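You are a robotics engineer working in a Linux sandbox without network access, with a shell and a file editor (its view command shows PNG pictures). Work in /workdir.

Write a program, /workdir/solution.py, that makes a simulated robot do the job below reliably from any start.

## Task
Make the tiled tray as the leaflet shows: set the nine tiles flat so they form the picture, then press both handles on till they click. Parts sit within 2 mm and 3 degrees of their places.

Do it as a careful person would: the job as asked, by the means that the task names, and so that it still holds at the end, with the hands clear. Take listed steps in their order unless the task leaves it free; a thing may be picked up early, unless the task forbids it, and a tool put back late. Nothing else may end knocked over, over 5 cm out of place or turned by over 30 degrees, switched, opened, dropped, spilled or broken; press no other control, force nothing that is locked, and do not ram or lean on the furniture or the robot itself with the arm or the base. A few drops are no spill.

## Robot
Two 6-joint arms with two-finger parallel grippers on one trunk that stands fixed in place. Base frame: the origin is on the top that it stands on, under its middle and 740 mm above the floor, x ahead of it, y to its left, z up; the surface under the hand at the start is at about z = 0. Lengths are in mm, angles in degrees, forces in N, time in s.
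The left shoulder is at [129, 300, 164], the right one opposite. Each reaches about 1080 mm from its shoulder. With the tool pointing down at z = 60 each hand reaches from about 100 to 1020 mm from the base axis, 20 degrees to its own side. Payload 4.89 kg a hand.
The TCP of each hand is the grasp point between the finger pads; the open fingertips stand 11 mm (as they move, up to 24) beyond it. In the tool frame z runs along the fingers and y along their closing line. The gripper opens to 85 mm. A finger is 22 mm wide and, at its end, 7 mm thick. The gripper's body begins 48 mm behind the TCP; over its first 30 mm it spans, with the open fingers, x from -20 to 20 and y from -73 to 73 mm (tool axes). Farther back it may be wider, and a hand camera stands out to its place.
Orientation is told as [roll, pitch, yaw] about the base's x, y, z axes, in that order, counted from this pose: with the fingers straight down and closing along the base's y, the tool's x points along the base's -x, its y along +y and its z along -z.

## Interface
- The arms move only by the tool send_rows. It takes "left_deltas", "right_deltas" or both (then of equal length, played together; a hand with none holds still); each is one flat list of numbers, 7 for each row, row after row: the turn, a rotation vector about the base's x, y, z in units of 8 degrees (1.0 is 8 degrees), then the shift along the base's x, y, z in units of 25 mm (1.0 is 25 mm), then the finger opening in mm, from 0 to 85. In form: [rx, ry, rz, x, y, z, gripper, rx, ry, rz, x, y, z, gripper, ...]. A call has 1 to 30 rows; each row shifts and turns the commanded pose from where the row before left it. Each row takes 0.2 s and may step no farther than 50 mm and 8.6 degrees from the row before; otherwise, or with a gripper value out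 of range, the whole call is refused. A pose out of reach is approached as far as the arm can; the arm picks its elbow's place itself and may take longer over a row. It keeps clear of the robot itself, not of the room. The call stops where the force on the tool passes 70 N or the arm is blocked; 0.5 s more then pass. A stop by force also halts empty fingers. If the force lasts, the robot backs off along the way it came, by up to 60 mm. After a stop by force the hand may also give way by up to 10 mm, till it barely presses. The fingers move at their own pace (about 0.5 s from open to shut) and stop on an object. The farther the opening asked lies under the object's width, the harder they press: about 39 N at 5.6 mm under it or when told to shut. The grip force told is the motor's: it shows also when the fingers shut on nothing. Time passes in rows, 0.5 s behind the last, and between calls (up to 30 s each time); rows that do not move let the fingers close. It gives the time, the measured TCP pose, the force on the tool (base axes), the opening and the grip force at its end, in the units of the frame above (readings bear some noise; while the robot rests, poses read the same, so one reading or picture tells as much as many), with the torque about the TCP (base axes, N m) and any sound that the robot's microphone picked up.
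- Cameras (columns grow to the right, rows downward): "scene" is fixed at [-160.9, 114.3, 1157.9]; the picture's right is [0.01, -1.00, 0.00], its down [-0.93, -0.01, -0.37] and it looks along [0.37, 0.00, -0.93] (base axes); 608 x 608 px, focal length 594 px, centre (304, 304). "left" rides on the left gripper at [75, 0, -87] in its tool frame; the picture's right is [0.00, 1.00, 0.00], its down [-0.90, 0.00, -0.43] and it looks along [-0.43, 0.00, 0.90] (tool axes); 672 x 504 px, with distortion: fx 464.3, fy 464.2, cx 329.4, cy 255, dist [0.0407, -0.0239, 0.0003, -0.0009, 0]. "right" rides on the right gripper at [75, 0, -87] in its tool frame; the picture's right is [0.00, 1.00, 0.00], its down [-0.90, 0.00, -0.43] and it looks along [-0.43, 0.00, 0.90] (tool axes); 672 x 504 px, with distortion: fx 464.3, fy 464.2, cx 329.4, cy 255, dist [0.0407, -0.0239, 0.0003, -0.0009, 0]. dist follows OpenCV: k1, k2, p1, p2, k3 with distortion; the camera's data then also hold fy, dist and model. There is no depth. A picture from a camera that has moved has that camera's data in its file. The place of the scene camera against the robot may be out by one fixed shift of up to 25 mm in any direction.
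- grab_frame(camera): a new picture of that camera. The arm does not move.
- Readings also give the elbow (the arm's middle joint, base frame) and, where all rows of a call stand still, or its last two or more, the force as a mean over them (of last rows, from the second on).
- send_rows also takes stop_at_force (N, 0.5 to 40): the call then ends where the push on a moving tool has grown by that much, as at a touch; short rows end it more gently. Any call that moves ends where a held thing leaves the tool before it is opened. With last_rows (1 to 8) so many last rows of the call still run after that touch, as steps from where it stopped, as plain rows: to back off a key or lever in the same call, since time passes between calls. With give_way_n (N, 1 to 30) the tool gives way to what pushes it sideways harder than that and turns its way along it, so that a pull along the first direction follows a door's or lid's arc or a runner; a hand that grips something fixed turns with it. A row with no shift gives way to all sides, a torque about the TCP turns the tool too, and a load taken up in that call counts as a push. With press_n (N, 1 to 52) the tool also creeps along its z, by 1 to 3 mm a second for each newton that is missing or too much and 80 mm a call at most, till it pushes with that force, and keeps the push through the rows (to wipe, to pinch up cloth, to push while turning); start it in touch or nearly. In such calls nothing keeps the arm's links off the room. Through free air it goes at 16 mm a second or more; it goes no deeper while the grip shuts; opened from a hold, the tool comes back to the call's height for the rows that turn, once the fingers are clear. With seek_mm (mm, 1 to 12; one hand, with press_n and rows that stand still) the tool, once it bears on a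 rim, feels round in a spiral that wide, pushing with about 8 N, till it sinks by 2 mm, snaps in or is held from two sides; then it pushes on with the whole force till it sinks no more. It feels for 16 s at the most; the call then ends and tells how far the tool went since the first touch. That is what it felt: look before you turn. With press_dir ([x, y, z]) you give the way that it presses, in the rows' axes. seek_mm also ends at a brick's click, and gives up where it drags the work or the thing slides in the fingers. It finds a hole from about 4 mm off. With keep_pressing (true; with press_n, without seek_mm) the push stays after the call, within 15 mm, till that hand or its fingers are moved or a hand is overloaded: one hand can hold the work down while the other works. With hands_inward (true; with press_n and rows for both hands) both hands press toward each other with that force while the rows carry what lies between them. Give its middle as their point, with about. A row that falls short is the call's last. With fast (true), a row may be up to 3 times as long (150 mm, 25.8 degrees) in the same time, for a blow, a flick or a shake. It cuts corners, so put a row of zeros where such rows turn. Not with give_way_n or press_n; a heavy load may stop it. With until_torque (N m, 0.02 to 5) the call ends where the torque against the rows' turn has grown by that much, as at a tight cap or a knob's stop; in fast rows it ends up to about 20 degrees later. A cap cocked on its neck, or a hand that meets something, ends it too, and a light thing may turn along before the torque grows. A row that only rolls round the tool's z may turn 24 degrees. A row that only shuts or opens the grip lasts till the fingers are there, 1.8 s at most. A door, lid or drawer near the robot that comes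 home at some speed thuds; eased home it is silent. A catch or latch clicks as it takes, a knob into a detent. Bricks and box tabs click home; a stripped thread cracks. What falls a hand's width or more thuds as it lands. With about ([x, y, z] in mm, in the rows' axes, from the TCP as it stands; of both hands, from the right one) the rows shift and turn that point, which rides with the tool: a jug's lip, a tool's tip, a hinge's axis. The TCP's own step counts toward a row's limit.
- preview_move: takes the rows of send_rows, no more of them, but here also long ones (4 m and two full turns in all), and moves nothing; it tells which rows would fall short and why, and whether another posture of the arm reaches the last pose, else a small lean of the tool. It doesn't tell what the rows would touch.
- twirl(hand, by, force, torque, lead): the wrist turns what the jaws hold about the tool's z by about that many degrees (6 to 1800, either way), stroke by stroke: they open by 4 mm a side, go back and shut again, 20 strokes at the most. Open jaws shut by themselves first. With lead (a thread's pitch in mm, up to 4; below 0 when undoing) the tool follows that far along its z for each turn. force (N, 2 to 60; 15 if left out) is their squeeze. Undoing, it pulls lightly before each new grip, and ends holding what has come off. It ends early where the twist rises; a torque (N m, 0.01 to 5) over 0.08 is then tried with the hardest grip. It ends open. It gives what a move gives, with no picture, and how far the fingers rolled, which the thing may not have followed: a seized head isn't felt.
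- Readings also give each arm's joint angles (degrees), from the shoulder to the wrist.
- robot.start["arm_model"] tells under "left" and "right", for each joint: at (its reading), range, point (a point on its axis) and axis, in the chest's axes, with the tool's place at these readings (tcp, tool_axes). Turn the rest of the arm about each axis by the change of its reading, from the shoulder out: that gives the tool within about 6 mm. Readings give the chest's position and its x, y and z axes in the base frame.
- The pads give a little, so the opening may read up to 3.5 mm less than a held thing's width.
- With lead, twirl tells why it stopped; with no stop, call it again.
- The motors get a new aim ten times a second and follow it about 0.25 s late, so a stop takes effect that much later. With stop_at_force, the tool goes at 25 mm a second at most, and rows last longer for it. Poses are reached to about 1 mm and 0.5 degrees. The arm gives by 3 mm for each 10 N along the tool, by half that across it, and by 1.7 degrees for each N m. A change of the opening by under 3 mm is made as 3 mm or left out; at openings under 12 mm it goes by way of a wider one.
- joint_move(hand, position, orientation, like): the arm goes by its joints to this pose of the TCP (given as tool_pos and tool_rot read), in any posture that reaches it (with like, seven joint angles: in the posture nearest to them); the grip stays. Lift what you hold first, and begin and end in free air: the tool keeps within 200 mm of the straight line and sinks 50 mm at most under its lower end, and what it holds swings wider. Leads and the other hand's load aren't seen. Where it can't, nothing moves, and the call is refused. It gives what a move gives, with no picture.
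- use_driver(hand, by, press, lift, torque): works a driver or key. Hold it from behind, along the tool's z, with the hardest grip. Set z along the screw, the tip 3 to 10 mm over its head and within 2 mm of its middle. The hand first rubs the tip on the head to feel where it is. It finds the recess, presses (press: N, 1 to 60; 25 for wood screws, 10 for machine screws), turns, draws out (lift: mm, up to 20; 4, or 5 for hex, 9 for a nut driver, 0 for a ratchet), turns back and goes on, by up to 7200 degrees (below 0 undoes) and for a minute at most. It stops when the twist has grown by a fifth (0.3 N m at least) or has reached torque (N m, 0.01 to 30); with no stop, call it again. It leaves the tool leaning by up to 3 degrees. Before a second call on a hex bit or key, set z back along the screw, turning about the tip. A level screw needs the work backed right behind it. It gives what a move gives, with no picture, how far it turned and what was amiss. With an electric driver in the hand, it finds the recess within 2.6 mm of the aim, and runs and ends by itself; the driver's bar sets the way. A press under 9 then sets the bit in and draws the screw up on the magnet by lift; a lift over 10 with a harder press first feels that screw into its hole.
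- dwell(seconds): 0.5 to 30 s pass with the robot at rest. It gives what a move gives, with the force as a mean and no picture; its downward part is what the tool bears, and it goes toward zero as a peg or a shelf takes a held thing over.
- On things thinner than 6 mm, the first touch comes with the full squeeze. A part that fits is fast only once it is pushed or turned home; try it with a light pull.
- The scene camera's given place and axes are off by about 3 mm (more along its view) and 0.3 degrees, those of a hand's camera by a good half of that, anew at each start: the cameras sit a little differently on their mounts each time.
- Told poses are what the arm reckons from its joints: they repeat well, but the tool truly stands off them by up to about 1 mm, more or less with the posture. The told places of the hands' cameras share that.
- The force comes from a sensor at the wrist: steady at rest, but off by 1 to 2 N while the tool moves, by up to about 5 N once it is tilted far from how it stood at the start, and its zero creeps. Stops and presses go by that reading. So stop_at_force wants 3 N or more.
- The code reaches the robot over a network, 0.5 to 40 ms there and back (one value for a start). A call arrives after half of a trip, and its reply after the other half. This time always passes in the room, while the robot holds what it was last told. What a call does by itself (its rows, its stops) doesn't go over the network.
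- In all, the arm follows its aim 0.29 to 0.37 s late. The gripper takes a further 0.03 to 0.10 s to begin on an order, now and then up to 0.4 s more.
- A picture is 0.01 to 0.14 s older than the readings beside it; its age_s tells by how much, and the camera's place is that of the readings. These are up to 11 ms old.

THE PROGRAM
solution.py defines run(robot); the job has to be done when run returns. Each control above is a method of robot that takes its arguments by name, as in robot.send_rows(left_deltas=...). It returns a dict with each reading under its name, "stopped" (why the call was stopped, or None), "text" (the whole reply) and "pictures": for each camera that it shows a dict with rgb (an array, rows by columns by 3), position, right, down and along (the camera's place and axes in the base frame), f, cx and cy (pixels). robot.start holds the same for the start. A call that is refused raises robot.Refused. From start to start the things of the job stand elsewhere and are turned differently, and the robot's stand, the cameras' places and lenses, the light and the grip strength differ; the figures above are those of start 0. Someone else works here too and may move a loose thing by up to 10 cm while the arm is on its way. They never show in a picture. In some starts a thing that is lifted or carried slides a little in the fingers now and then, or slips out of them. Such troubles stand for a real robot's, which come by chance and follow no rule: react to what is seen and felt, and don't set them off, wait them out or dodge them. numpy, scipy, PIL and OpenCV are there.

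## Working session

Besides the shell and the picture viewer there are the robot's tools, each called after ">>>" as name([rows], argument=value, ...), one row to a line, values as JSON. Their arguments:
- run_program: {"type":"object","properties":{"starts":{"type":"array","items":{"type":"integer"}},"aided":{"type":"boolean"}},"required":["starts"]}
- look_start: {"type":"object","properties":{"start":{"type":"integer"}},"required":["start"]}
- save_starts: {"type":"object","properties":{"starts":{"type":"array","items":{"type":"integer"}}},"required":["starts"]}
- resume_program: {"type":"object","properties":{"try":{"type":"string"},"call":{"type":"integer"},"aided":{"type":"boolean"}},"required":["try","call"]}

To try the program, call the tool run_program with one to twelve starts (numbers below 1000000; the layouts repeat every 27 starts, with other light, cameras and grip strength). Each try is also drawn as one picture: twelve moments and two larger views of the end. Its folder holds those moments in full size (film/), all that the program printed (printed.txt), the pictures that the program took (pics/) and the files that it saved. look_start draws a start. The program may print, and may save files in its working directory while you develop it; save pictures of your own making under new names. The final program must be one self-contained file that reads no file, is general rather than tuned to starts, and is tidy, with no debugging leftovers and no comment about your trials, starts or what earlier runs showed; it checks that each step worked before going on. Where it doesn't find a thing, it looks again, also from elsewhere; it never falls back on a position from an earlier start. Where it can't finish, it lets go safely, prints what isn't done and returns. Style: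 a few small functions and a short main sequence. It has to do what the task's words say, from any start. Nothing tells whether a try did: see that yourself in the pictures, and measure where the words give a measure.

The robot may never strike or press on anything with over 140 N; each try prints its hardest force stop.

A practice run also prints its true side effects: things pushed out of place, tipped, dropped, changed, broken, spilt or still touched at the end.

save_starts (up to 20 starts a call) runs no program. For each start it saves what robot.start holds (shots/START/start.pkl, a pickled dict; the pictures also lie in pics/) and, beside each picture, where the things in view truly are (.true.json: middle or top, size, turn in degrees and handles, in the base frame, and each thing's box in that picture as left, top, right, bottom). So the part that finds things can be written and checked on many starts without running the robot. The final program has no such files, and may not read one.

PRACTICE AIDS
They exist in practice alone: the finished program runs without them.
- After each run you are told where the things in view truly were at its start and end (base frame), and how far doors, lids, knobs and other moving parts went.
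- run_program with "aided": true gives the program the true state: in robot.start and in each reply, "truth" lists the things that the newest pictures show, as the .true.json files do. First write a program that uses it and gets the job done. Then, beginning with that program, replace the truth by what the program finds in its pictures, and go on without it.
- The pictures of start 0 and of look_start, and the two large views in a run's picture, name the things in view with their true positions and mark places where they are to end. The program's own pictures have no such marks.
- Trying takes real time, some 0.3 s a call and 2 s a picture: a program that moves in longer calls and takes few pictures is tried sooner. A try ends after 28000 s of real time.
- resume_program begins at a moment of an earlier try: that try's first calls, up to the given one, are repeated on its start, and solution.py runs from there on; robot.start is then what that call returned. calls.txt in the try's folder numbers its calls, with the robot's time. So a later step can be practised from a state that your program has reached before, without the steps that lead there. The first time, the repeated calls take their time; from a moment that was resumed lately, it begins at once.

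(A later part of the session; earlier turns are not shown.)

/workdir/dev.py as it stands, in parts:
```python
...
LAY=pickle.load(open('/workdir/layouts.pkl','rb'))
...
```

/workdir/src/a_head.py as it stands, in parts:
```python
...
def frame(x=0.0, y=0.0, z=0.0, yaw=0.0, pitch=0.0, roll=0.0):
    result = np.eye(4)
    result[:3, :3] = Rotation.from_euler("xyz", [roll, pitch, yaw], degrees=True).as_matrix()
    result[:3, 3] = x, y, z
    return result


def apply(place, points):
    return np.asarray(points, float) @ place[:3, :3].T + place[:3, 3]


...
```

```bash
cd /workdir && cat src/e_job.py src/z_debug.py src/z_handles.py dev.py
```

```text
# ---------------------------------------------------------------- moving parts

LOOK_BACK, HOVER = 55.0, 25.0
LEANS = (0, 15, -15, 30, -30, 45, 55)


class Grip:
    """A way to hold a part: the tool's frame in the part's, the part's width there, and a cost."""

    def __init__(self, tool, width, cost=0.0):
        self.tool, self.width, self.cost = tool, width, cost
        self.opening = width + (14 if width > 30 else 20)


def grip_from_above(place, point, yaw, lean, width, cost):
    """The grip that puts the lowest corner of the fingertips at the height of a point."""
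    tips = np.r_[point[:2], point[2] + 11 * abs(np.sin(np.radians(lean))), yaw, lean]
    return Grip(np.linalg.inv(place) @ tool_frame(backed(tips, tip_length(width))), width, cost)


def picks(bench, name, grips):
    """Arm, grip and pose for each way to take a part, best first and one arm after the other."""
    tight, roomy = bench.heights(3, [name]), bench.heights(12, [name])
    options = {arm: [] for arm in bench.arms}
    for arm, grip in itertools.product(bench.arms, grips):
        pick, points = arm.wound(hand_pose(bench.loose[name] @ grip.tool)), hand_points(grip.opening)
        down = [backed(pick, LOOK_BACK), pick]
        if arm.may_reach(pick) and bench.clear(arm, down, tight, points):
            cost = grip.cost + 1.5 * (not bench.clear(arm, down, roomy, points)) + arm.parked
            cost += (arm.twist(pick) / 160) ** 4 + max(arm.wrist(pick)[1] - 700, 0) / 100
            options[arm].append((cost, arm, grip, pick))
    ranked = [sorted(some, key=lambda option: option[0]) for some in options.values() if some]
    return [option[1:] for some in sorted(ranked, key=lambda some: some[0][0]) for option in some]


def plan(bench, name, grips, goals, ground):
    """An arm, a grip and a goal that let a part be carried there and lowered onto a map of heights."""
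    around, under_way = bench.heights(5), bench.heights(5, [name])
    for arm, grip, pick in picks(bench, name, grips):
        points = np.r_[hand_points(grip.opening), load_points(name, grip.tool)]
        puts = ((goal, arm.wound(hand_pose(goal @ grip.tool))) for goal in goals(arm, grip))
        puts = list(itertools.islice(((goal, put) for goal, put in puts if arm.may_reach(put)
                                      and bench.clear(arm, [put, raised(put, HOVER)], ground, points)), 6))
        if not puts:
            continue
        bench.use(arm)
        ways = bench.ways(arm, arm.pose, backed(pick, LOOK_BACK), around, hand_points(grip.opening))
        there = next((way + [pick] for way in ways if arm.can_follow(way + [pick])), None)
        for goal, put in puts if there else []:
            for way in bench.ways(arm, backed(pick, 30), raised(put, HOVER), under_way, points):
                if arm.can_follow(there + way + [put]):
                    return arm, grip, goal
    return None


def pick_up(bench, arm, name, grip):
    """Look at the part from close by, grip it and lift it."""
    expected, arm.opening = bench.loose[name], grip.opening
    if not bench.travel(arm, [backed(hand_pose(expected @ grip.tool), LOOK_BACK)]):
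        raise Setback(f"there is no way to the {name}")
    place = fit_part(arm.look(), name, expected)
    if place is None or not near(place, expected, 12, 8):
        raise Setback(f"the {name} isn't where it was")
    bench.loose[name] = place
    pose = arm.wound(hand_pose(place @ grip.tool), arm.pose[3])
    arm.settle(backed(pose, 14), within=0.6)
    if name in CELLS and place[2, 3] < TILE_HEIGHT + 1:
        clearance = apply(tool_frame(pose), hand_points(grip.opening))[:, 2].min()
        touched = arm.feel(raised(pose, -clearance - 3), step=2)
        pose, error = raised(pose, arm.pose[2] + clearance - pose[2]), arm.pose[2] + clearance - pose[2]
        blocked = not touched or abs(error) > 2.5
    else:
        blocked = arm.feel(pose, step=2)
    if blocked:
        raise Setback(f"the fingers didn't come down beside the {name}")
    arm.settle(pose, within=0.4)
    arm.grip(grip.width - 8)
    if not -4.5 < arm.gap - grip.width < 2:
        raise Setback(f"the fingers didn't close on the {name}")
    arm.load = Load(name, np.linalg.inv(bench.loose.pop(name)) @ arm.tool, grip.width, arm.pose)
    arm.follow([backed(arm.pose, 30)], step=10)


def holds(arm):
    return arm.gap > arm.load.width - 5


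def carry(bench, arm, goal):
    """Bring the held part over a goal."""
    if not bench.travel(arm, [raised(hand_pose(goal @ arm.load.held), HOVER)]):
        raise Setback(f"there is no way to carry the {arm.load.name}")
    if not holds(arm):
        raise Setback(f"the {arm.load.name} slipped out")


def let_go(bench, arm, rise):
    name, held, width, _ = arm.load
    bench.loose[name], arm.load = arm.tool @ np.linalg.inv(held), None
    arm.grip(width + 8)
    arm.follow([backed(arm.pose, rise)], step=15)


def free_spots(bench, name, arm):
    """Places on the bare table that both suit this arm and leave room for the fingers, best first."""
    room = cv2.distanceTransform(np.uint8(bench.green & (bench.heights(3, [name]) == 0)), cv2.DIST_L2, 3) * MAP_STEP
    points, room = MAP_POINTS[::15, ::15, :2].reshape(-1, 2), room[::15, ::15].ravel()
    own, nearest = np.linalg.norm(points - arm.base, axis=1), [np.linalg.norm(points - a.base, axis=1) for a in bench.arms]
    good = (room > 48) & (np.min(nearest, 0) > 280) & (own < 750) & (points[:, 0] > 150)
    cost = np.linalg.norm(points - bench.loose[name][:2, 3], axis=1) / 400 + np.maximum(100 - room, 0) / 20 + own / 800
    return points[good][np.argsort(cost[good])][:40]


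def set_down(bench, name, grips, rest, turns):
    """Move a part to a free spot, resting as told, with the tool turned by one of `turns` from the arm."""
    spots = {arm: free_spots(bench, name, arm) for arm in bench.arms}

    def goals(arm, grip):
        for spot, turn in itertools.product(spots[arm], turns):
            yaw = arm.heading(np.r_[spot, 0, 0, 0]) + turn - hand_pose(rest @ grip.tool)[3]
            yield frame(*spot, 0, yaw) @ rest

    found = plan(bench, name, grips, goals, bench.heights(12, [name]))
    if not found:
        return False
    arm, grip, goal = found
    if arm.mounting is None:
        bench.calibrate(arm)
    pick_up(bench, arm, name, grip)
    carry(bench, arm, goal)
    arm.feel(raised(arm.pose, -HOVER - 7), step=2)
    let_go(bench, arm, LOOK_BACK)
    bench.loose[name] = goal
    return True


def bring_over(bench, name, grips, seats):
    """Carry a part over one of its seats on the board.  Gives the arm and that seat, or None."""
    found = plan(bench, name, grips, lambda arm, grip: [bench.board @ seat for seat in seats],
                 bench.heights(3, [name, "board", *CELLS.keys() & bench.fitted]))
    if not found:
        return None
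    arm, grip, goal = found
    seat = np.linalg.inv(bench.board) @ goal
    if bench.measured_by is not arm:
        bench.measure_board(arm)
    pick_up(bench, arm, name, grip)
    carry(bench, arm, bench.board @ seat)
    return arm, seat


def take_aim(bench, arm, seat):
    """Look how the part sits in the fingers and where the board is.  Gives the pose that seats it."""
    view, name = arm.look(), arm.load.name
    place = fit_part(view, name, arm.tool @ np.linalg.inv(arm.load.held))
    if place is None:
        raise Setback(f"the {name} has moved in the fingers")
    arm.load = arm.load._replace(held=np.linalg.inv(place) @ arm.tool)
    view.hide(body(name, place))
    bench.board = fit_board(view, bench.board, 3)[0]
    return arm.wound(hand_pose(bench.board @ seat @ arm.load.held), arm.pose[3])


# ---------------------------------------------------------------- setting tiles

def tile_grips(bench, name):
    """Upright grips on the tile's upper edge.  Where a finger will come over a neighbour, they are shallower."""
    place, grips = bench.loose[name], []
    for quarter in range(4):
        across = np.array([(0, 1), (1, 0)][quarter % 2])
        hemmed = any(CELLS[other] in (tuple(CELLS[name] + across), tuple(CELLS[name] - across))
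                     for other in CELLS.keys() & bench.fitted)
        point = place[:3, 3] - [0, 0, 3.5 if hemmed else 5.3]
        grips.append(grip_from_above(place, point, yaw_of(place) + 90 * quarter, 0, TILE, 2 * hemmed))
    return grips


def bring_tile_out(bench, name):
    """Move a tile that no upright hand can take to its pocket out to a better spot."""
    place = bench.loose[name]
    grips = [grip_from_above(place, place[:3, 3] - [0, 0, 8.5], yaw_of(place) + 90 * quarter, lean, TILE, abs(lean) / 30)
             for quarter, lean in itertools.product(range(4), LEANS)]
    if not set_down(bench, name, grips, frame(z=TILE_HEIGHT), (0, 45, -45, 135, -135)):
        raise Setback(f"no arm can take the {name}")


def tamp(bench, arm, name):
    """Feel on the tile's corners whether it lies flat, and rub it off the ribs if it doesn't."""
    place, arm.opening = bench.board @ pocket(name), 34.0
    poses = [np.r_[place[:3, 3] + [0, 0, tip_length(34)], yaw_of(place) + turn, 0] for turn in range(45, 360, 90)]
    poses.sort(key=lambda pose: abs(arm.wound(pose)[3] - arm.pose[3]))
    if not bench.travel(arm, [raised(pose, 14) for pose in poses]):
        raise Setback(f"there is no way to the {name}")
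    pose = min((arm.wound(pose, arm.pose[3]) for pose in poses), key=lambda pose: abs(pose[3] - arm.pose[3]))
    for radius in 2, 3.5, 0:
        touched = arm.feel(raised(pose, -3))
        flat = touched and abs(arm.pose[2] - pose[2]) < 1.9
        print("  TAMP", name, touched, arm.pose - pose)
        if radius and touched and not flat:
            loop = [arm.pose + [radius * np.cos(turn), radius * np.sin(turn), 0, 0, 0] for turn in np.linspace(0, 9.4, 19)]
            arm.send(arm.rows([arm.pose, *loop, arm.pose]), press_n=5)
        arm.follow([raised(pose, 10)])
        if flat or not touched:
            return flat
    return False


def set_tile(bench, name):
    seat = pocket(name)
    if near(bench.loose[name], bench.board @ seat, 8, 8):
        arm = bench.measured_by
    else:
        found = bring_over(bench, name, tile_grips(bench, name), [seat])
        if not found:
            return bring_tile_out(bench, name)
        arm = found[0]
        pose = take_aim(bench, arm, seat)
        arm.settle(raised(pose, 7))
        touched = arm.feel(raised(pose, -4), step=1)
        print("  DOWN", touched, arm.pose - pose, arm.reading("force"))
        if not touched or arm.pose[2] - pose[2] > 6:
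            raise Setback(f"the {name} doesn't go into its pocket")
        let_go(bench, arm, 14)
    if not tamp(bench, arm, name):
        raise Setback(f"the {name} doesn't lie flat")
    arm.opening = 70.0
    arm.follow([raised(arm.pose, 30)])
    place = fit_part(arm.look(), name, bench.board @ seat)
    print("  SEAT", None if place is None else show(np.linalg.inv(bench.board @ seat) @ place))
    if place is None or not near(place, bench.board @ seat, 2, 3):
        raise Setback(f"the {name} isn't in its pocket")
    del bench.loose[name]
    bench.fitted[name] = seat


# ---------------------------------------------------------------- fitting handles

def bar_grips(place, leans, offsets=(0,)):
    """Grips from above across the bar."""
    grips = []
    for offset, turn, lean in itertools.product(offsets, (0, 180), leans):
        point = apply(place, [offset, 0, HANDLE_HEIGHT - BAR[2] / 2])
        point[2] = max(point[2] - 9, 1.5)
        grips.append(grip_from_above(place, point, yaw_of(place) + turn, lean, BAR[1], abs(lean) / 30 + abs(offset) / 30))
    return grips


def post_grips():
    """Grips on a post of a lying handle, slanted so that they still clear the table once it stands."""
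    tool = frame(roll=-70) @ frame(0, -12, 1.8 + tip_length(18), yaw=90) @ FINGERS_DOWN
    return [Grip(frame(x) @ tool, 2 * POST_RADIUS) for x in (POST_X, -POST_X)]


def bring_handle_out(bench, name):
    """Move a handle as it rests to a spot and a turn that suit the arm better."""
    place = bench.loose[name]
    if not set_down(bench, name, bar_grips(place, LEANS, (0, 22, -22)), RESTS[rest_of(place)], (90, -90, 45, -45, 0)):
        raise Setback(f"no arm can take the {name}")


def stand_up(bench, name):
    if not set_down(bench, name, post_grips(), RESTS["standing"], (0, 25, -25, 50, -50)):
        bring_handle_out(bench, name)


def free_pegs(bench):
    """The frames on the board in which a handle would be home."""
    taken = [np.sign(seat[0, 3]) for name, seat in bench.fitted.items() if name in HANDLES]
    return [frame(end * PEG_X, 0, BOARD_TOP, turn) for end in (1, -1) if end not in taken for turn in (90, -90)]


def press_on(bench, name):
    found = bring_over(bench, name, bar_grips(bench.loose[name], [0]), free_pegs(bench))
    if not found:
        return bring_handle_out(bench, name)
    arm, seat = found
    pose = take_aim(bench, arm, seat)
    arm.settle(raised(pose, 12.5))
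    touched = arm.feel(raised(pose, -2), step=1)
    print("  DOWN", touched, arm.pose - pose, arm.reading("force"), arm.readings.get("sound"))
    for force in 10, 20, 30, 40, 50:
        arm.send(arm.still(10), press_n=force)
        print("  PRESS", force, arm.pose - pose, arm.reading("force"), arm.reading("wrist_torque"), arm.readings.keys() - KEYS)
    let_go(bench, arm, 50)
    view = arm.look()
    for axes in FLAT, FREE:
        handle, score = fit_handle(view, bench.board @ seat, axes)
        print("  SEAT", show(np.linalg.inv(bench.board @ seat) @ handle), round(score, 3))
    del bench.loose[name]
    bench.fitted[name] = seat


# ---------------------------------------------------------------- the job

ATTEMPTS = 8


def back_off(bench, arm):
    """Lift the hand clear.  What it still holds goes back to where it was taken from."""
    try:
        if arm.load and holds(arm):
            arm.follow([raised(arm.pose, HOVER)], step=10)
            bench.travel(arm, [raised(arm.load.origin, HOVER)])
            arm.feel(raised(arm.pose, -arm.pose[2]), step=3)
    except Setback as setback:
        print("Setback:", setback)
    if arm.load:
        let_go(bench, arm, LOOK_BACK)
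    elif arm.pose[2] < 120:
        arm.grip(min(arm.gap + 12, 85))
        arm.follow([backed(arm.pose, LOOK_BACK)], step=15)


def advance(bench, name):
    """Do the next step for a part, or with none the last check."""
    if bench.missing():
        bench.survey()
    if bench.fitted and (name not in CELLS or bench.measured_by is None):
        bench.inspect()
    if name in bench.missing():
        raise Setback(f"the {name} isn't to be seen")
    if name in CELLS:
        set_tile(bench, name)
    elif name:
        (press_on if rest_of(bench.loose[name]) == "standing" else stand_up)(bench, name)


def run(robot):
    bench, attempts, checked = Bench(robot), collections.Counter(), False
    for arm in bench.arms:
        arm.follow([raised(arm.pose, max(HIGH - arm.pose[2], 0))])
    while not checked:
        name = next((name for name in PARTS if name not in bench.fitted), None)
        attempts[name] += 1
        if attempts[name] > ATTEMPTS:
            break
        try:
            advance(bench, name)
            checked = name is None
        except Setback as setback:
            print("Setback:", setback)
            for arm in bench.arms:
                back_off(bench, arm)
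            bench.doubt(name)
            bench.measured_by = None
    left = [name for name in PARTS if name not in bench.fitted]
    print("The tray is made." if checked else f"Not done: {', '.join(left) or 'the last check'}.")


# ======== DEBUG
import time, pickle
np.set_printoptions(precision=2,suppress=True,linewidth=200)
KEYS={'stopped', 'text', 't', 'left_tool_pos', 'left_tool_rot', 'left_force', 'left_wrist_torque', 'left_finger_gap', 'left_grip_force', 'left_joint angles', 'left_elbow', 'right_tool_pos', 'right_tool_rot', 'right_force', 'right_wrist_torque', 'right_finger_gap', 'right_grip_force', 'right_joint angles', 'right_elbow', 'chest position', 'chest axes', 'pictures'}
def show(T): return np.round(np.r_[T[:3,3],Rotation.from_matrix(T[:3,:3]).as_euler('xyz',degrees=True)[::-1]],2)
def report(bench):
    print('survey: looks',_count['look'],'board',None if bench.board is None else show(bench.board),'missing',bench.missing())
    for n,p in bench.loose.items(): print('  ',n,show(p))
    cv2.imwrite('map%03d.png'%_count['look'],np.uint8(np.dstack([np.clip(bench.heights(3)*3,0,255),bench.green*120,bench.bare*60])).transpose(1,0,2)[::-1,::-1])
_count={'prev':0,'look':0}
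def _wrap(owner,name,fmt):
    f=getattr(owner,name) if owner else globals()[name]
    def g(*a,**k):
        r=f(*a,**k); s=fmt(r,*a,**k)
        if s: print(s)
        return r
    if owner: setattr(owner,name,g)
    else: globals()[name]=g
def _prev(r,arm,path): _count['prev']+=1
_wrap(Arm,'can_follow',_prev)
_look=Arm.look
def _dlook(arm):
    _count['look']+=1
    v=_look(arm)
    pickle.dump(dict(n=_count['look'],arm=arm.name,tool=arm.tool,gap=arm.gap,mounting=arm.mounting,load=tuple(arm.load) if arm.load else None),open('look%03d.pkl'%_count['look'],'wb'))
    return v
Arm.look=_dlook
_wrap(Bench,'survey',lambda r,b: report(b))
_wrap(None,'plan',lambda r,b,name,*a,**k: f"plan {name}: "+('none' if not r else f"{r[0].name} pick {hand_pose(b.loose[name]@r[1].tool)} put {hand_pose(r[2]@r[1].tool)}")+f" previews {_count['prev']} looks {_count['look']} t {max(x.readings['t'] for x in b.arms)} cpu {time.process_time():.0f}")
_wrap(Bench,'calibrate',lambda r,b,arm: f"calibrated {arm.name} {show(np.linalg.inv(MOUNTING)@arm.mounting)} board {show(b.board)}")
_wrap(Bench,'measure_board',lambda r,b,arm,*a: f"  board by {arm.name} {show(b.board)} look {_count['look']}")
_wrap(None,'pick_up',lambda r,b,arm,name,grip: f"  picked {name} gap {arm.gap} dz {(arm.load.held-grip.tool)[:3,3]}")
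def _fp(r,view,name,place):
    s=(fit_handle(view,r if r is not None else place,FLAT,(0.5,)) if name in HANDLES else fit_tile(view,name,r if r is not None else place,FLAT))[1]
    return f"    fit {name} look {_count['look']} {None if r is None else show(np.linalg.inv(place)@r)} {s:.2f}"
_wrap(None,'fit_part',_fp)
_aim=take_aim
def take_aim(bench,arm,seat):
    b=bench.board; r=_aim(bench,arm,seat); print('  aim board',show(np.linalg.inv(b)@bench.board)[[0,1,3]],'held',show(arm.load.held)); return r
def _send(r,arm,*a,**k):
    x=[l for l in arm.readings['text'].splitlines() if not l.startswith(('left','right','chest','t:','stops so far')) and 'changed by as much as was asked' not in l]
    if x: return f"   !! t {arm.readings['t']} {arm.name} {arm.pose} gap {arm.gap} {x}"
_wrap(Arm,'send',_send)
PARTS[:]=HANDLES
import json,pickle,glob,os,time,sys
exec(open('/workdir/src/a_head.py').read()); exec(open('/workdir/src/b_vision.py').read())
CAM=np.eye(4); CAM[:3,:3]=np.array([[0,1,0],[-.9028,0,-.4301],[-.4301,0,.9028]]).T; CAM[:3,3]=[75,0,-87]
def mkview(p,opening=85,mount=np.eye(4)):
    T=np.eye(4); T[:3,:3]=np.array([p['right'],p['down'],p['along']]).T; T[:3,3]=p['position']
    return View(p,T@np.linalg.inv(CAM),opening,CAM@mount)
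def pk(f): return list(pickle.load(open(f,'rb'))['pictures'].values())[0]
def png(f):
    p=json.load(open(f[:-4]+'.json')); p['rgb']=cv2.imread(f)[...,::-1]; return p
def show(T): return np.round(np.r_[T[:3,3],Rotation.from_matrix(T[:3,:3]).as_euler('xyz',degrees=True)[::-1]],2)
np.set_printoptions(precision=2,suppress=True,linewidth=160)
LAY=pickle.load(open('/workdir/layouts.pkl','rb'))
def looks(run):
    fs=sorted(f for f in glob.glob(run+'/pics/*.png') if not os.path.basename(f).startswith('000'))
    fs.sort(key=lambda f:int(os.path.basename(f).split('_')[0]))
    ms=[pickle.load(open(f,'rb')) for f in sorted(glob.glob(run+'/look*.pkl'))]
    return {m['n']:(f,m) for f,m in zip(fs,ms)}
def lview(L,n,mount=None):
    f,m=L[n]
    return View(png(f),m['tool'],m['gap'],mount if mount is not None else m['mounting'] if m['mounting'] is not None else MOUNTING)
def sheet(L,ns,cols=3,scale=1,mask=False,out='pics/a.png'):
    ims=[]
    for n in ns:
        im=cv2.imread(L[n][0])
        if mask:
            v=lview(L,n); e=cv2.Canny(np.uint8(v.open*255),50,100)>0; im[e]=(0,0,255)
        im=cv2.resize(im,None,fx=scale,fy=scale,interpolation=cv2.INTER_AREA)
        cv2.putText(im,str(n),(5,20),0,.7,(255,255,255),2); ims.append(im)
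    while len(ims)%cols: ims.append(ims[0]*0)
    cv2.imwrite(out,np.vstack([np.hstack(ims[i:i+cols]) for i in range(0,len(ims),cols)]))
```

```bash
cd /workdir && ls runs && cat x2.py && cat runs/*014*/printed.txt | cut -c1-200 | head -120
```

```text
003_start12
004_start0
005_start0
006_start0
009_start0
010_start0
011_start0
012_start0
013_start0
014_start0
def run(robot):
    arm=resume_arm(robot,'right'); arm.opening=85
    rng=np.random.default_rng(0)
    say(arm)
    print(arm.readings['text'])
    cmd=None
    def step(d,tag='',n=1,**k):
        arm.send([[0,0,d[3]/8/n,*(np.array(d[:3])/25/n),85]]*n+arm.still(1),**k)
        nonlocal cmd
        cmd=cmd+np.r_[d,0]
        print(tag,np.round(d,2),'err',np.round(arm.pose-cmd,2),arm.reading('joint angles'))
    goal=np.array([330,-30,110,30,0.])
    cmd=arm.pose.copy()
    arm.follow([goal]); cmd=goal.copy(); print('err',arm.pose-goal)
    for ax in range(4):
        for s in [1]*6+[-1]*8+[1]*4:
            d=np.zeros(4); d[ax]=s*(0.3 if ax<3 else 0.15); step(d)
        print()
    for k in range(4):
        step([0,0,-2,0],'down'); 
    for k in range(3):
        step([0,0,0,0],'still')
 t 327.1 [331.4  -27.9  116.7   39.08   4.7 ] gap 85.1 F [-0.3  0.  -0.3] T [ 0.02 -0.07  0.02]
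t: 327.1
left_tool_pos: [-215.4, 813.1, 369.2]
left_tool_rot: [-0.3, 0.0, 141.5]
left_force: [0.2, 0.3, -0.5]
left_mean force: [-0.04, 0.19, -0.24]
left_wrist_torque: [-0.06, 0.0, -0.01]
left_finger_gap: 85.1
left_grip_force: 0.0
left_joint angles: [-141.4, -4.1, 0.0, 90.8, 86.6, 89.7, 0.1]
left_elbow: [88.0, 406.1, 588.0]
right_tool_pos: [331.4, -27.9, 116.7]
right_tool_rot: [0.2, 4.7, 39.1]
right_force: [-0.3, 0.0, -0.3]
right_mean force: [-0.35, -0.2, -0.11]
right_wrist_torque: [0.02, -0.07, 0.02]
right_finger_gap: 85.1
right_grip_force: 0.1
right_joint angles: [38.9, 7.1, 0.0, 116.9, 119.3, 89.8, -0.2]
right_elbow: [97.1, -381.2, 585.9]
right joints allow a turn about the tool's z of: [170.0, -170.0]
chest position: [-0.1, -0.1, 163.9]
chest axes: [[1.0, 0.0, 0.0], [0.0, 1.0, 0.0], [0.0, 0.0, 1.0]]
stops so far: 1
err [-0.1 -0.4  0.2  0.2  0.1]
 [0.3 0.  0.  0. ] err [-0.5 -0.4  0.2  0.2  0.1] [ 38.8   5.5   0.  121.2 126.7  89.9   8.6]
 [0.3 0.  0.  0. ] err [ 0.4 -0.4  0.4  0.2  0.1] [ 38.7   5.6   0.  121.2 126.7  89.9   8.5]
 [0.3 0.  0.  0. ] err [ 0.1 -0.4  0.4  0.2  0.1] [ 38.7   5.6   0.  121.2 126.7  89.9   8.5]
 [0.3 0.  0.  0. ] err [-0.2 -0.4  0.4  0.2  0.1] [ 38.7   5.6   0.  121.2 126.7  89.9   8.5]
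 [0.3 0.  0.  0. ] err [ 0.6 -0.4  0.2  0.2  0.1] [ 38.7   5.7   0.  121.1 126.7  89.9   8.5]
 [0.3 0.  0.  0. ] err [ 0.3 -0.4  0.2  0.2  0.1] [ 38.7   5.7   0.  121.1 126.7  89.9   8.5]
 [-0.3  0.   0.   0. ] err [ 0.6 -0.4  0.2  0.2  0.1] [ 38.7   5.7   0.  121.1 126.7  89.9   8.5]
 [-0.3  0.   0.   0. ] err [ 0.9 -0.4  0.2  0.2  0.1] [ 38.7   5.7   0.  121.1 126.7  89.9   8.5]
 [-0.3  0.   0.   0. ] err [-0.  -0.1  0.2  0.2  0.1] [ 38.7   5.6   0.  121.2 126.7  89.9   8.5]
 [-0.3  0.   0.   0. ] err [ 0.3 -0.1  0.2  0.2  0.1] [ 38.7   5.6   0.  121.2 126.7  89.9   8.5]
 [-0.3  0.   0.   0. ] err [ 0.6 -0.1  0.2  0.2  0.1] [ 38.7   5.6   0.  121.2 126.7  89.9   8.5]
 [-0.3  0.   0.   0. ] err [ 0.  -0.3  0.2  0.2  0.1] [ 38.8   5.5   0.  121.3 126.7  89.9   8.6]
 [-0.3  0.   0.   0. ] err [ 0.3 -0.3  0.2  0.2  0.1] [ 38.8   5.5   0.  121.3 126.7  89.9   8.6]
 [-0.3  0.   0.   0. ] err [ 0.6 -0.3  0.2  0.2  0.1] [ 38.8   5.5   0.  121.2 126.7  89.9   8.6]
 [0.3 0.  0.  0. ] err [ 0.3 -0.3  0.2  0.2  0.1] [ 38.8   5.5   0.  121.3 126.7  89.9   8.6]
 [0.3 0.  0.  0. ] err [ 0.  -0.3  0.2  0.2  0.1] [ 38.8   5.5   0.  121.3 126.7  89.9   8.6]
 [0.3 0.  0.  0. ] err [-0.3 -0.3  0.2  0.2  0.1] [ 38.8   5.5   0.  121.3 126.7  89.9   8.6]
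 [0.3 0.  0.  0. ] err [ 0.1 -0.2  0.1  0.2  0.1] [ 38.7   5.6   0.  121.2 126.7  89.9   8.5]

 [0.  0.3 0.  0. ] err [0.2 0.4 0.1 0.2 0.1] [ 38.8   5.7   0.  121.  126.7  89.9   8.7]
 [0.  0.3 0.  0. ] err [0.2 0.1 0.1 0.2 0.1] [ 38.8   5.7   0.  121.  126.7  89.9   8.6]
 [0.  0.3 0.  0. ] err [ 0.2 -0.2  0.1  0.2  0.1] [ 38.8   5.7   0.  121.  126.7  89.9   8.6]
 [0.  0.3 0.  0. ] err [ 0.2 -0.5  0.1  0.2  0.1] [ 38.8   5.7   0.  121.  126.7  89.9   8.6]
 [0.  0.3 0.  0. ] err [0.3 0.1 0.  0.2 0.1] [ 38.9   5.8   0.  120.9 126.7  89.9   8.7]
 [0.  0.3 0.  0. ] err [ 0.3 -0.2  0.   0.2  0.1] [ 38.9   5.8   0.  120.9 126.7  89.9   8.7]
 [ 0.  -0.3  0.   0. ] err [0.3 0.1 0.  0.2 0.1] [ 38.9   5.8   0.  120.9 126.7  89.9   8.7]
 [ 0.  -0.3  0.   0. ] err [0.3 0.4 0.  0.2 0.1] [ 38.9   5.8   0.  120.9 126.7  89.9   8.7]
 [ 0.  -0.3  0.   0. ] err [ 0.4 -0.2  0.1  0.2  0.1] [ 38.8   5.7   0.  121.  126.7  89.9   8.6]
 [ 0.  -0.3  0.   0. ] err [0.4 0.1 0.1 0.2 0.1] [ 38.8   5.7   0.  121.  126.7  89.9   8.6]
 [ 0.  -0.3  0.   0. ] err [0.4 0.4 0.1 0.2 0.1] [ 38.8   5.7   0.  121.  126.7  89.9   8.6]
 [ 0.  -0.3  0.   0. ] err [ 0.2 -0.2  0.1  0.2  0.1] [ 38.7   5.6   0.  121.2 126.7  89.9   8.5]
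 [ 0.  -0.3  0.   0. ] err [0.2 0.1 0.1 0.2 0.1] [ 38.7   5.6   0.  121.2 126.7  89.9   8.5]
 [ 0.  -0.3  0.   0. ] err [0.3 0.4 0.2 0.2 0.1] [ 38.7   5.6   0.  121.2 126.7  89.9   8.5]
 [0.  0.3 0.  0. ] err [0.2 0.1 0.1 0.2 0.1] [ 38.7   5.6   0.  121.2 126.7  89.9   8.5]
 [0.  0.3 0.  0. ] err [ 0.2 -0.2  0.1  0.2  0.1] [ 38.7   5.6   0.  121.2 126.7  89.9   8.5]
 [0.  0.3 0.  0. ] err [ 0.2 -0.5  0.1  0.2  0.1] [ 38.7   5.6   0.  121.2 126.7  89.9   8.5]
 [0.  0.3 0.  0. ] err [0.2 0.1 0.1 0.2 0.1] [ 38.8   5.7   0.  121.  126.7  89.9   8.6]

 [0.  0.  0.3 0. ] err [ 0.3  0.1 -0.2  0.2  0.1] [ 38.8   5.7   0.  121.  126.7  89.9   8.6]
 [0.  0.  0.3 0. ] err [0.4 0.1 0.4 0.2 0.1] [ 38.8   5.6   0.  121.  126.5  89.9   8.6]
 [0.  0.  0.3 0. ] err [0.4 0.1 0.1 0.2 0.1] [ 38.8   5.6   0.  121.  126.5  89.9   8.6]
 [0.  0.  0.3 0. ] err [ 0.4  0.1 -0.2  0.2  0.1] [ 38.8   5.6   0.  121.  126.5  89.9   8.6]
 [0.  0.  0.3 0. ] err [0.4 0.2 0.4 0.2 0.1] [ 38.8   5.5   0.  120.9 126.4  89.9   8.6]
 [0.  0.  0.3 0. ] err [0.4 0.2 0.1 0.2 0.1] [ 38.8   5.5   0.  120.9 126.4  89.9   8.6]
 [ 0.   0.  -0.3  0. ] err [0.4 0.2 0.4 0.2 0.1] [ 38.8   5.5   0.  120.9 126.4  89.9   8.6]
 [ 0.   0.  -0.3  0. ] err [0.4 0.2 0.7 0.2 0.1] [ 38.8   5.5   0.  120.9 126.4  89.9   8.6]
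 [ 0.   0.  -0.3  0. ] err [0.5 0.  0.2 0.2 0.1] [ 38.8   5.6   0.  121.  126.5  89.9   8.6]
 [ 0.   0.  -0.3  0. ] err [0.5 0.  0.5 0.2 0.1] [ 38.8   5.6   0.  121.  126.5  89.9   8.6]
 [ 0.   0.  -0.3  0. ] err [0.5 0.  0.8 0.2 0.1] [ 38.8   5.6   0.  121.  126.5  89.9   8.6]
 [ 0.   0.  -0.3  0. ] err [ 0.5  0.  -0.1  0.2  0.1] [ 38.8   5.7   0.  121.1 126.7  89.9   8.6]
 [ 0.   0.  -0.3  0. ] err [0.5 0.  0.2 0.2 0.1] [ 38.8   5.7   0.  121.  126.7  89.9   8.6]
 [ 0.   0.  -0.3  0. ] err [0.5 0.  0.5 0.2 0.1] [ 38.8   5.7   0.  121.1 126.7  89.9   8.6]
 [0.  0.  0.3 0. ] err [0.5 0.  0.2 0.2 0.1] [ 38.8   5.7   0.  121.  126.7  89.9   8.6]
 [0.  0.  0.3 0. ] err [ 0.5  0.  -0.1  0.2  0.1] [ 38.8   5.7   0.  121.1 126.7  89.9   8.6]
 [0.  0.  0.3 0. ] err [ 0.5  0.  -0.4  0.2  0.1] [ 38.8   5.7   0.  121.1 126.7  89.9   8.6]
 [0.  0.  0.3 0. ] err [0.3 0.1 0.3 0.2 0.1] [ 38.8   5.6   0.  121.  126.5  89.9   8.6]

 [0.   0.   0.   0.15] err [0.3  0.1  0.3  0.05 0.1 ] [ 38.8   5.7   0.  121.  126.6  89.9   8.6]
 [0.   0.   0.   0.15] err [ 0.3  0.1  0.3 -0.1  0.1] [ 38.8   5.7   0.  121.  126.6  89.9   8.6]
 [0.   0.   0.   0.15] err [ 0.3   0.1   0.3  -0.25  0.1 ] [ 38.8   5.7   0.  121.  126.6  89.9   8.6]
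 [0.   0.   0.   0.15] err [0.3 0.1 0.3 0.1 0.1] [ 38.8   5.7   0.  121.  126.6  89.9   8.1]
 [0.   0.   0.   0.15] err [ 0.3   0.1   0.3  -0.05  0.1 ] [ 38.8   5.7   0.  121.  126.6  89.9   8.1]
 [0.   0.   0.   0.15] err [ 0.3  0.1  0.3 -0.2  0.1] [ 38.8   5.7   0.  121.  126.6  89.9   8.1]
 [ 0.    0.    0.   -0.15] err [ 0.3   0.1   0.3  -0.05  0.1 ] [ 38.8   5.7   0.  121.  126.6  89.9   8.1]
 [ 0.    0.    0.   -0.15] err [0.3 0.1 0.3 0.1 0.1] [ 38.8   5.7   0.  121.  126.6  89.9   8.1]
 [ 0.    0.    0.   -0.15] err [0.3  0.1  0.3  0.25 0.1 ] [ 38.8   5.7   0.  121.  126.6  89.9   8.1]
 [ 0.    0.    0.   -0.15] err [ 0.3  0.1  0.2 -0.1  0.1] [ 38.8   5.7   0.  121.  126.6  89.9   8.6]
 [ 0.    0.    0.   -0.15] err [0.3  0.1  0.2  0.05 0.1 ] [ 38.8   5.7   0.  121.  126.6  89.9   8.6]
 [ 0.    0.    0.   -0.15] err [0.3 0.1 0.2 0.2 0.1] [ 38.8   5.7   0.  121.  126.6  89.9   8.6]
 [ 0.    0.    0.   -0.15] err [0.3  0.1  0.2  0.35 0.1 ] [ 38.8   5.7   0.  121.  126.6  89.9   8.6]
 [ 0.    0.    0.   -0.15] err [ 0.3  0.1  0.2 -0.   0.1] [ 38.8   5.7   0.  121.  126.6  89.9   9.1]
 [0.   0.   0.   0.15] err [ 0.3   0.2   0.2  -0.15  0.1 ] [ 38.8   5.7   0.  121.  126.6  89.9   9.1]
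 [0.   0.   0.   0.15] err [0.3 0.2 0.2 0.2 0.1] [ 38.8   5.7   0.  121.  126.6  89.9   8.6]
 [0.   0.   0.   0.15] err [0.3  0.2  0.2  0.05 0.1 ] [ 38.8   5.7   0.  121.  126.6  89.9   8.6]
 [0.   0.   0.   0.15] err [ 0.3  0.2  0.2 -0.1  0.1] [ 38.8   5.7   0.  121.  126.6  89.9   8.6]

down [ 0  0 -2  0] err [ 0.5  0.2  0.1 -0.1  0.1] [ 38.8   5.9   0.  121.1 126.9  89.9   8.6]
down [ 0  0 -2  0] err [ 0.7  0.1 -0.2 -0.1  0.1] [ 38.8   6.1   0.  121.3 127.3  89.9   8.6]
down [ 0  0 -2  0] err [ 0.2  0.   0.  -0.1  0.1] [ 38.8   6.3   0.  121.4 127.6  89.9   8.6]
down [ 0  0 -2  0] err [ 0.3  0.1 -0.3 -0.1  0.1] [ 38.8   6.5   0.  121.6 128.   89.9   8.6]
still [0 0 0 0] err [ 0.3  0.1 -0.2 -0.1  0.1] [ 38.8   6.5   0.  121.6 128.   89.9   8.6]
still [0 0 0 0] err [ 0.3  0.1 -0.2 -0.1  0.1] [ 38.8   6.5   0.  121.6 128.   89.9   8.6]
still [0 0 0 0] err [ 0.3  0.1 -0.3 -0.1  0.1] [ 38.8   6.5   0.  121.6 128.   89.9   8.6]
```

```bash
cd /workdir && cat lay.py lay2.py | head -80; python3 -c "
exec(open('dev.py').read())
k=list(LAY)[0] if isinstance(LAY,dict) else 0
print(type(LAY),len(LAY)); 
import pprint; pprint.pprint(LAY[k])
"; nproc; free -g
```

```text
import json,pickle,glob,numpy as np
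for s in range(30):
    th={}
    for c in ['scene','left','right']:
        for t in json.load(open(f'shots/{s}/pics/000_{c}.true.json'))['things']:
            th[(t['name'],tuple(t['centre']))]=t
    d=pickle.load(open(f'shots/{s}/start.pkl','rb'))
    b=[t for t in th.values() if t['name']=='oak board']
    l=[t for t in th.values() if t['name']=='leaflet']
    h=[t for t in th.values() if t['name']=='tray handle']
    T=np.array([t['centre'] for t in th.values() if t['name'].endswith('tile')])
    f=lambda t:(int(t['centre'][0]),int(t['centre'][1]),int(t['centre'][2]),int(t['yaw']))
    print(s,'B',[f(t) for t in b],'L',[f(t) for t in l],'H',[f(t) for t in h],len(T),T.min(0)[:2],T.max(0)[:2], 'arms',np.round(d['left_tool_pos']).astype(int),np.round(d['right_tool_pos']).astype(int), d['left_tool_rot'][2], d['right_tool_rot'][2])
    o=[(t['name'],)+f(t) for t in th.values() if not t['name'].endswith('tile') and t['name'] not in('oak board','leaflet','tray handle')]
    print('    ',o, d['arm_model']['left']['point'][0], d['arm_model']['right']['point'][0], d['chest position'])
import json,pickle,glob,numpy as np,os
L={}
for d in os.listdir('shots'):
    s=int(d)
    for c in ['scene','left','right']:
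        for t in json.load(open(f'shots/{s}/pics/000_{c}.true.json'))['things']:
            L.setdefault(s%27,{})[(t['name'],tuple(t['centre']))]=t
L={k:list(v.values()) for k,v in L.items()}
pickle.dump(L,open('layouts.pkl','wb'))
for k in range(27):
    it=[t for t in L[k] if 'tile' in t['name'] or 'handle' in t['name']]
    o=[]
    for t in it:
        p=np.array(t['centre'][:2]); r=min(np.hypot(*(p-[60,420])),np.hypot(*(p-[60,-420]))); q=np.hypot(*p)
        if r<255 or q<130: o.append(f"{t['name'].split()[-2 if 'tile' in t['name'] else -1][:4]}({p[0]:.0f},{p[1]:.0f}) {'r%.0f'%r if r<255 else 'P%.0f'%q}")
    P=np.array([t['centre'][:2] for t in it]); D=np.linalg.norm(P[:,None]-P,axis=2)+np.eye(len(P))*999
    print(k,len(it),'min %.0f'%D.min(),' '.join(o))
<class 'dict'> 27
[{'centre': [345.0, -124.0, 12.0],
  'foot_top_z': [0.0, 24.0],
  'name': 'oak board',
  'size': [244.0, 188.0, 24.0],
  'tilt': 0,
  'yaw': -91.0},
 {'centre': [416.0, -298.0, 5.0],
  'foot_top_z': [0.0, 10.0],
  'name': 'sun tile',
  'size': [50.0, 50.0, 10.0],
  'tilt': 0,
  'yaw': -35.0},
 {'centre': [223.0, 82.0, 5.0],
  'foot_top_z': [0.0, 10.0],
  'name': 'flag tile',
  'size': [50.0, 50.0, 10.0],
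  'tilt': 0,
  'yaw': 25.0},
 {'centre': [178.0, -223.0, 5.0],
  'foot_top_z': [0.0, 10.0],
  'name': 'foresail tile',
  'size': [50.0, 50.0, 10.0],
  'tilt': 0,
  'yaw': 85.0},
 {'centre': [325.0, 268.0, 5.0],
  'foot_top_z': [0.0, 10.0],
  'name': 'mainsail tile',
  'size': [50.0, 50.0, 10.0],
  'tilt': 0,
  'yaw': 146.0},
 {'centre': [426.0, 97.0, 5.0],
  'foot_top_z': [0.0, 10.0],
  'name': 'lighthouse tile',
  'size': [50.0, 50.0, 10.0],
  'tilt': 0,
  'yaw': 9.0},
 {'centre': [394.0, -426.0, 5.0],
  'foot_top_z': [0.0, 10.0],
  'name': 'hull tile',
  'size': [50.0, 50.0, 10.0],
  'tilt': 0,
  'yaw': -134.0},
 {'centre': [327.0, 168.0, 5.0],
  'foot_top_z': [0.0, 10.0],
  'name': 'wave tile',
  'size': [50.0, 50.0, 10.0],
  'tilt': 0,
  'yaw': -100.0},
 {'centre': [88.0, 228.0, 8.0],
  'foot_top_z': [-2.0, 19.0],
  'name': 'tray handle',
  'size': [18.0, 108.0, 42.0],
  'tilt': 94,
  'yaw': 29.0},
 {'centre': [216.0, -490.0, 8.0],
  'foot_top_z': [-2.0, 19.0],
  'name': 'tray handle',
  'size': [18.0, 108.0, 42.0],
  'tilt': 94,
  'yaw': -102.0},
 {'box': [-17, -5, 674, 308],
  'centre': [597.0, -218.0, 133.0],
  'foot_top_z': [0.0, 265.0],
  'name': 'leaflet',
  'size': [420.0, 193.0, 265.0],
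  'tilt': 0,
  'yaw': -88.0},
 {'centre': [692.0, 357.0, 85.0],
  'foot_top_z': [0.0, 170.0],
  'name': 'grout box',
  'size': [120.0, 70.0, 170.0],
  'tilt': 0,
  'yaw': -86.0},
 {'centre': [111.0, 58.0, 5.0],
  'foot_top_z': [0.0, 10.0],
  'name': 'swallow tile',
  'size': [50.0, 50.0, 10.0],
  'tilt': 0,
  'yaw': 6.0},
 {'centre': [130.0, -305.0, 5.0],
  'foot_top_z': [0.0, 10.0],
  'name': 'sardine tile',
  'size': [50.0, 50.0, 10.0],
  'tilt': 0,
  'yaw': -105.0},
 {'centre': [642.0, -611.0, 55.0],
  'foot_top_z': [40.0, 70.0],
  'name': 'felt pad box',
  'size': [100.0, 70.0, 30.0],
  'tilt': 0,
  'yaw': -100.0},
 {'centre': [642.0, -603.0, 20.0],
  'foot_top_z': [0.0, 40.0],
  'name': 'cork sheet box',
  'size': [220.0, 170.0, 40.0],
  'tilt': 0,
  'yaw': -94.0}]
2
               total        used        free      shared  buff/cache   available
Mem:               3           0           3           0           0           3
Swap:              0           0           0
```

View /workdir/start0/pics/000_scene.png

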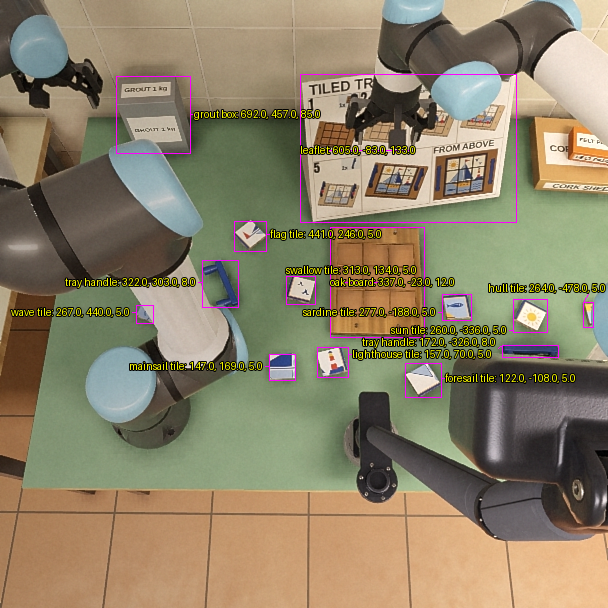

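```bash
cd /workdir && cat > t16.py <<'E'
exec(open('dev.py').read())
def rect(t):
    s=np.array(t['size'][:2])/2
    if 'handle' in t['name']: s=np.array([21,54]) if t['tilt']>45 else np.array([9,54])
    pts=np.array([(x,y,0) for x in np.linspace(-s[0],s[0],25) for y in np.linspace(-s[1],s[1],25)])
    return apply(frame(*t['centre'][:2],0,t['yaw']),pts)[:,:2]
for k in range(27):
    L=LAY[k]; out=[]
    parts=[t for t in L if 'tile' in t['name'] or 'handle' in t['name']]
    board=[t for t in L if 'oak' in t['name']]
    for o in L:
        if o in parts or o in board: continue
        R=rect(o)
        d=lambda t:np.linalg.norm(rect(t)[:,None]-R,axis=2).min()
        p=min(parts,key=d)
        out.append(f"{o['name'][:5]}: part {d(p):.0f}({p['name'][:4]}) board {d(board[0]):.0f}")
    print(k,'maxx %.0f'%max(t['centre'][0] for t in parts),' | '.join(out), [ (t['tilt']) for t in parts if 'handle' in t['name']])
E
python3 t16.py
```

```text
0 maxx 441 leafl: part 108(flag) board 22 | grout: part 238(flag) board 383 | door : part 521(wave) board 818 [94, 94]
1 maxx 495 leafl: part 77(main) board 82 | grout: part 114(tray) board 419 [94, 94]
2 maxx 447 leafl: part 54(main) board 245 | grout: part 240(ligh) board 537 [94, 94]
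3 maxx 426 leafl: part 52(sun ) board 52 | grout: part 273(ligh) board 371 | felt : part 228(hull) board 356 | cork : part 149(hull) board 272 [94, 94]
4 maxx 550 grout: part 181(tray) board 464 | leafl: part 70(swal) board 120 | felt : part 276(hull) board 394 | cork : part 194(hull) board 309 [94, 94]
5 maxx 452 leafl: part 52(wave) board 94 | grout: part 267(main) board 392 | felt : part 221(sun ) board 387 | cork : part 136(sun ) board 301 [94, 94]
6 maxx 452 grout: part 213(wave) board 407 | leafl: part 45(ligh) board 111 | felt : part 194(tray) board 376 | cork : part 143(sard) board 291 [94, 94]
7 maxx 438 grout: part 264(tray) board 351 | leafl: part 68(swal) board 51 [94, 94]
8 maxx 398 leafl: part 76(swal) board 77 | grout: part 251(ligh) board 384 [94, 94]
9 maxx 455 grout: part 196(swal) board 391 | leafl: part 68(fore) board 114 [94, 94]
10 maxx 437 leafl: part 65(tray) board 96 | grout: part 249(tray) board 421 | leafl: part 64(tray) board 95 | felt : part 155(tray) board 400 | cork : part 95(tray) board 315 [94, 94]
11 maxx 463 grout: part 205(ligh) board 398 | leafl: part 43(sard) board 62 [94, 94]
12 maxx 444 felt : part 242(hull) board 379 | cork : part 177(hull) board 294 | grout: part 198(swal) board 367 | leafl: part 119(hull) board 92 [94, 0]
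13 maxx 420 leafl: part 101(sard) board 55 | grout: part 186(tray) board 395 [94, 94]
14 maxx 458 leafl: part 25(wave) board 153 | grout: part 175(flag) board 450 | felt : part 244(sard) board 423 | cork : part 167(sard) board 338 | leafl: part 26(wave) board 154 | grout: part 175(flag) board 451 | felt : part 243(sard) board 422 | cork : part 167(sard) board 337 [94, 94, 94]
15 maxx 454 leafl: part 30(wave) board 119 | grout: part 211(swal) board 408 | grout: part 211(swal) board 407 | felt : part 235(sard) board 376 [94, 94]
16 maxx 451 leafl: part 33(hull) board 117 | grout: part 326(main) board 418 [94, 94]
17 maxx 351 leafl: part 34(wave) board 126 | grout: part 218(tray) board 410 [94, 94]
18 maxx 453 leafl: part 61(ligh) board 68 | grout: part 193(ligh) board 466 [94, 0]
19 maxx 435 grout: part 261(tray) board 503 | leafl: part 30(main) board 193 | felt : part 154(tray) board 453 | cork : part 99(tray) board 369 [94, 94]
20 maxx 378 leafl: part 46(sun ) board 92 | grout: part 197(tray) board 359 [94, 94]
21 maxx 439 leafl: part 45(wave) board 163 | grout: part 326(tray) board 502 | felt : part 259(hull) board 410 | cork : part 199(hull) board 324 | grout: part 326(tray) board 501 [94, 94]
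22 maxx 447 leafl: part 21(ligh) board 144 | grout: part 275(ligh) board 500 | grout: part 276(ligh) board 501 | felt : part 154(tray) board 406 [94, 94, 94]
23 maxx 453 leafl: part 47(swal) board 170 | grout: part 268(wave) board 421 | felt : part 213(tray) board 408 | cork : part 132(tray) board 323 | leafl: part 48(swal) board 170 | grout: part 267(wave) board 420 [94, 94, 94]
24 maxx 450 leafl: part 28(tray) board 105 | grout: part 271(ligh) board 408 [94, 94]
25 maxx 406 leafl: part 33(swal) board 25 | grout: part 315(main) board 392 | door : part 538(main) board 819 [94, 94]
26 maxx 401 grout: part 296(tray) board 420 | leafl: part 122(tray) board 116 [94, 94]
```

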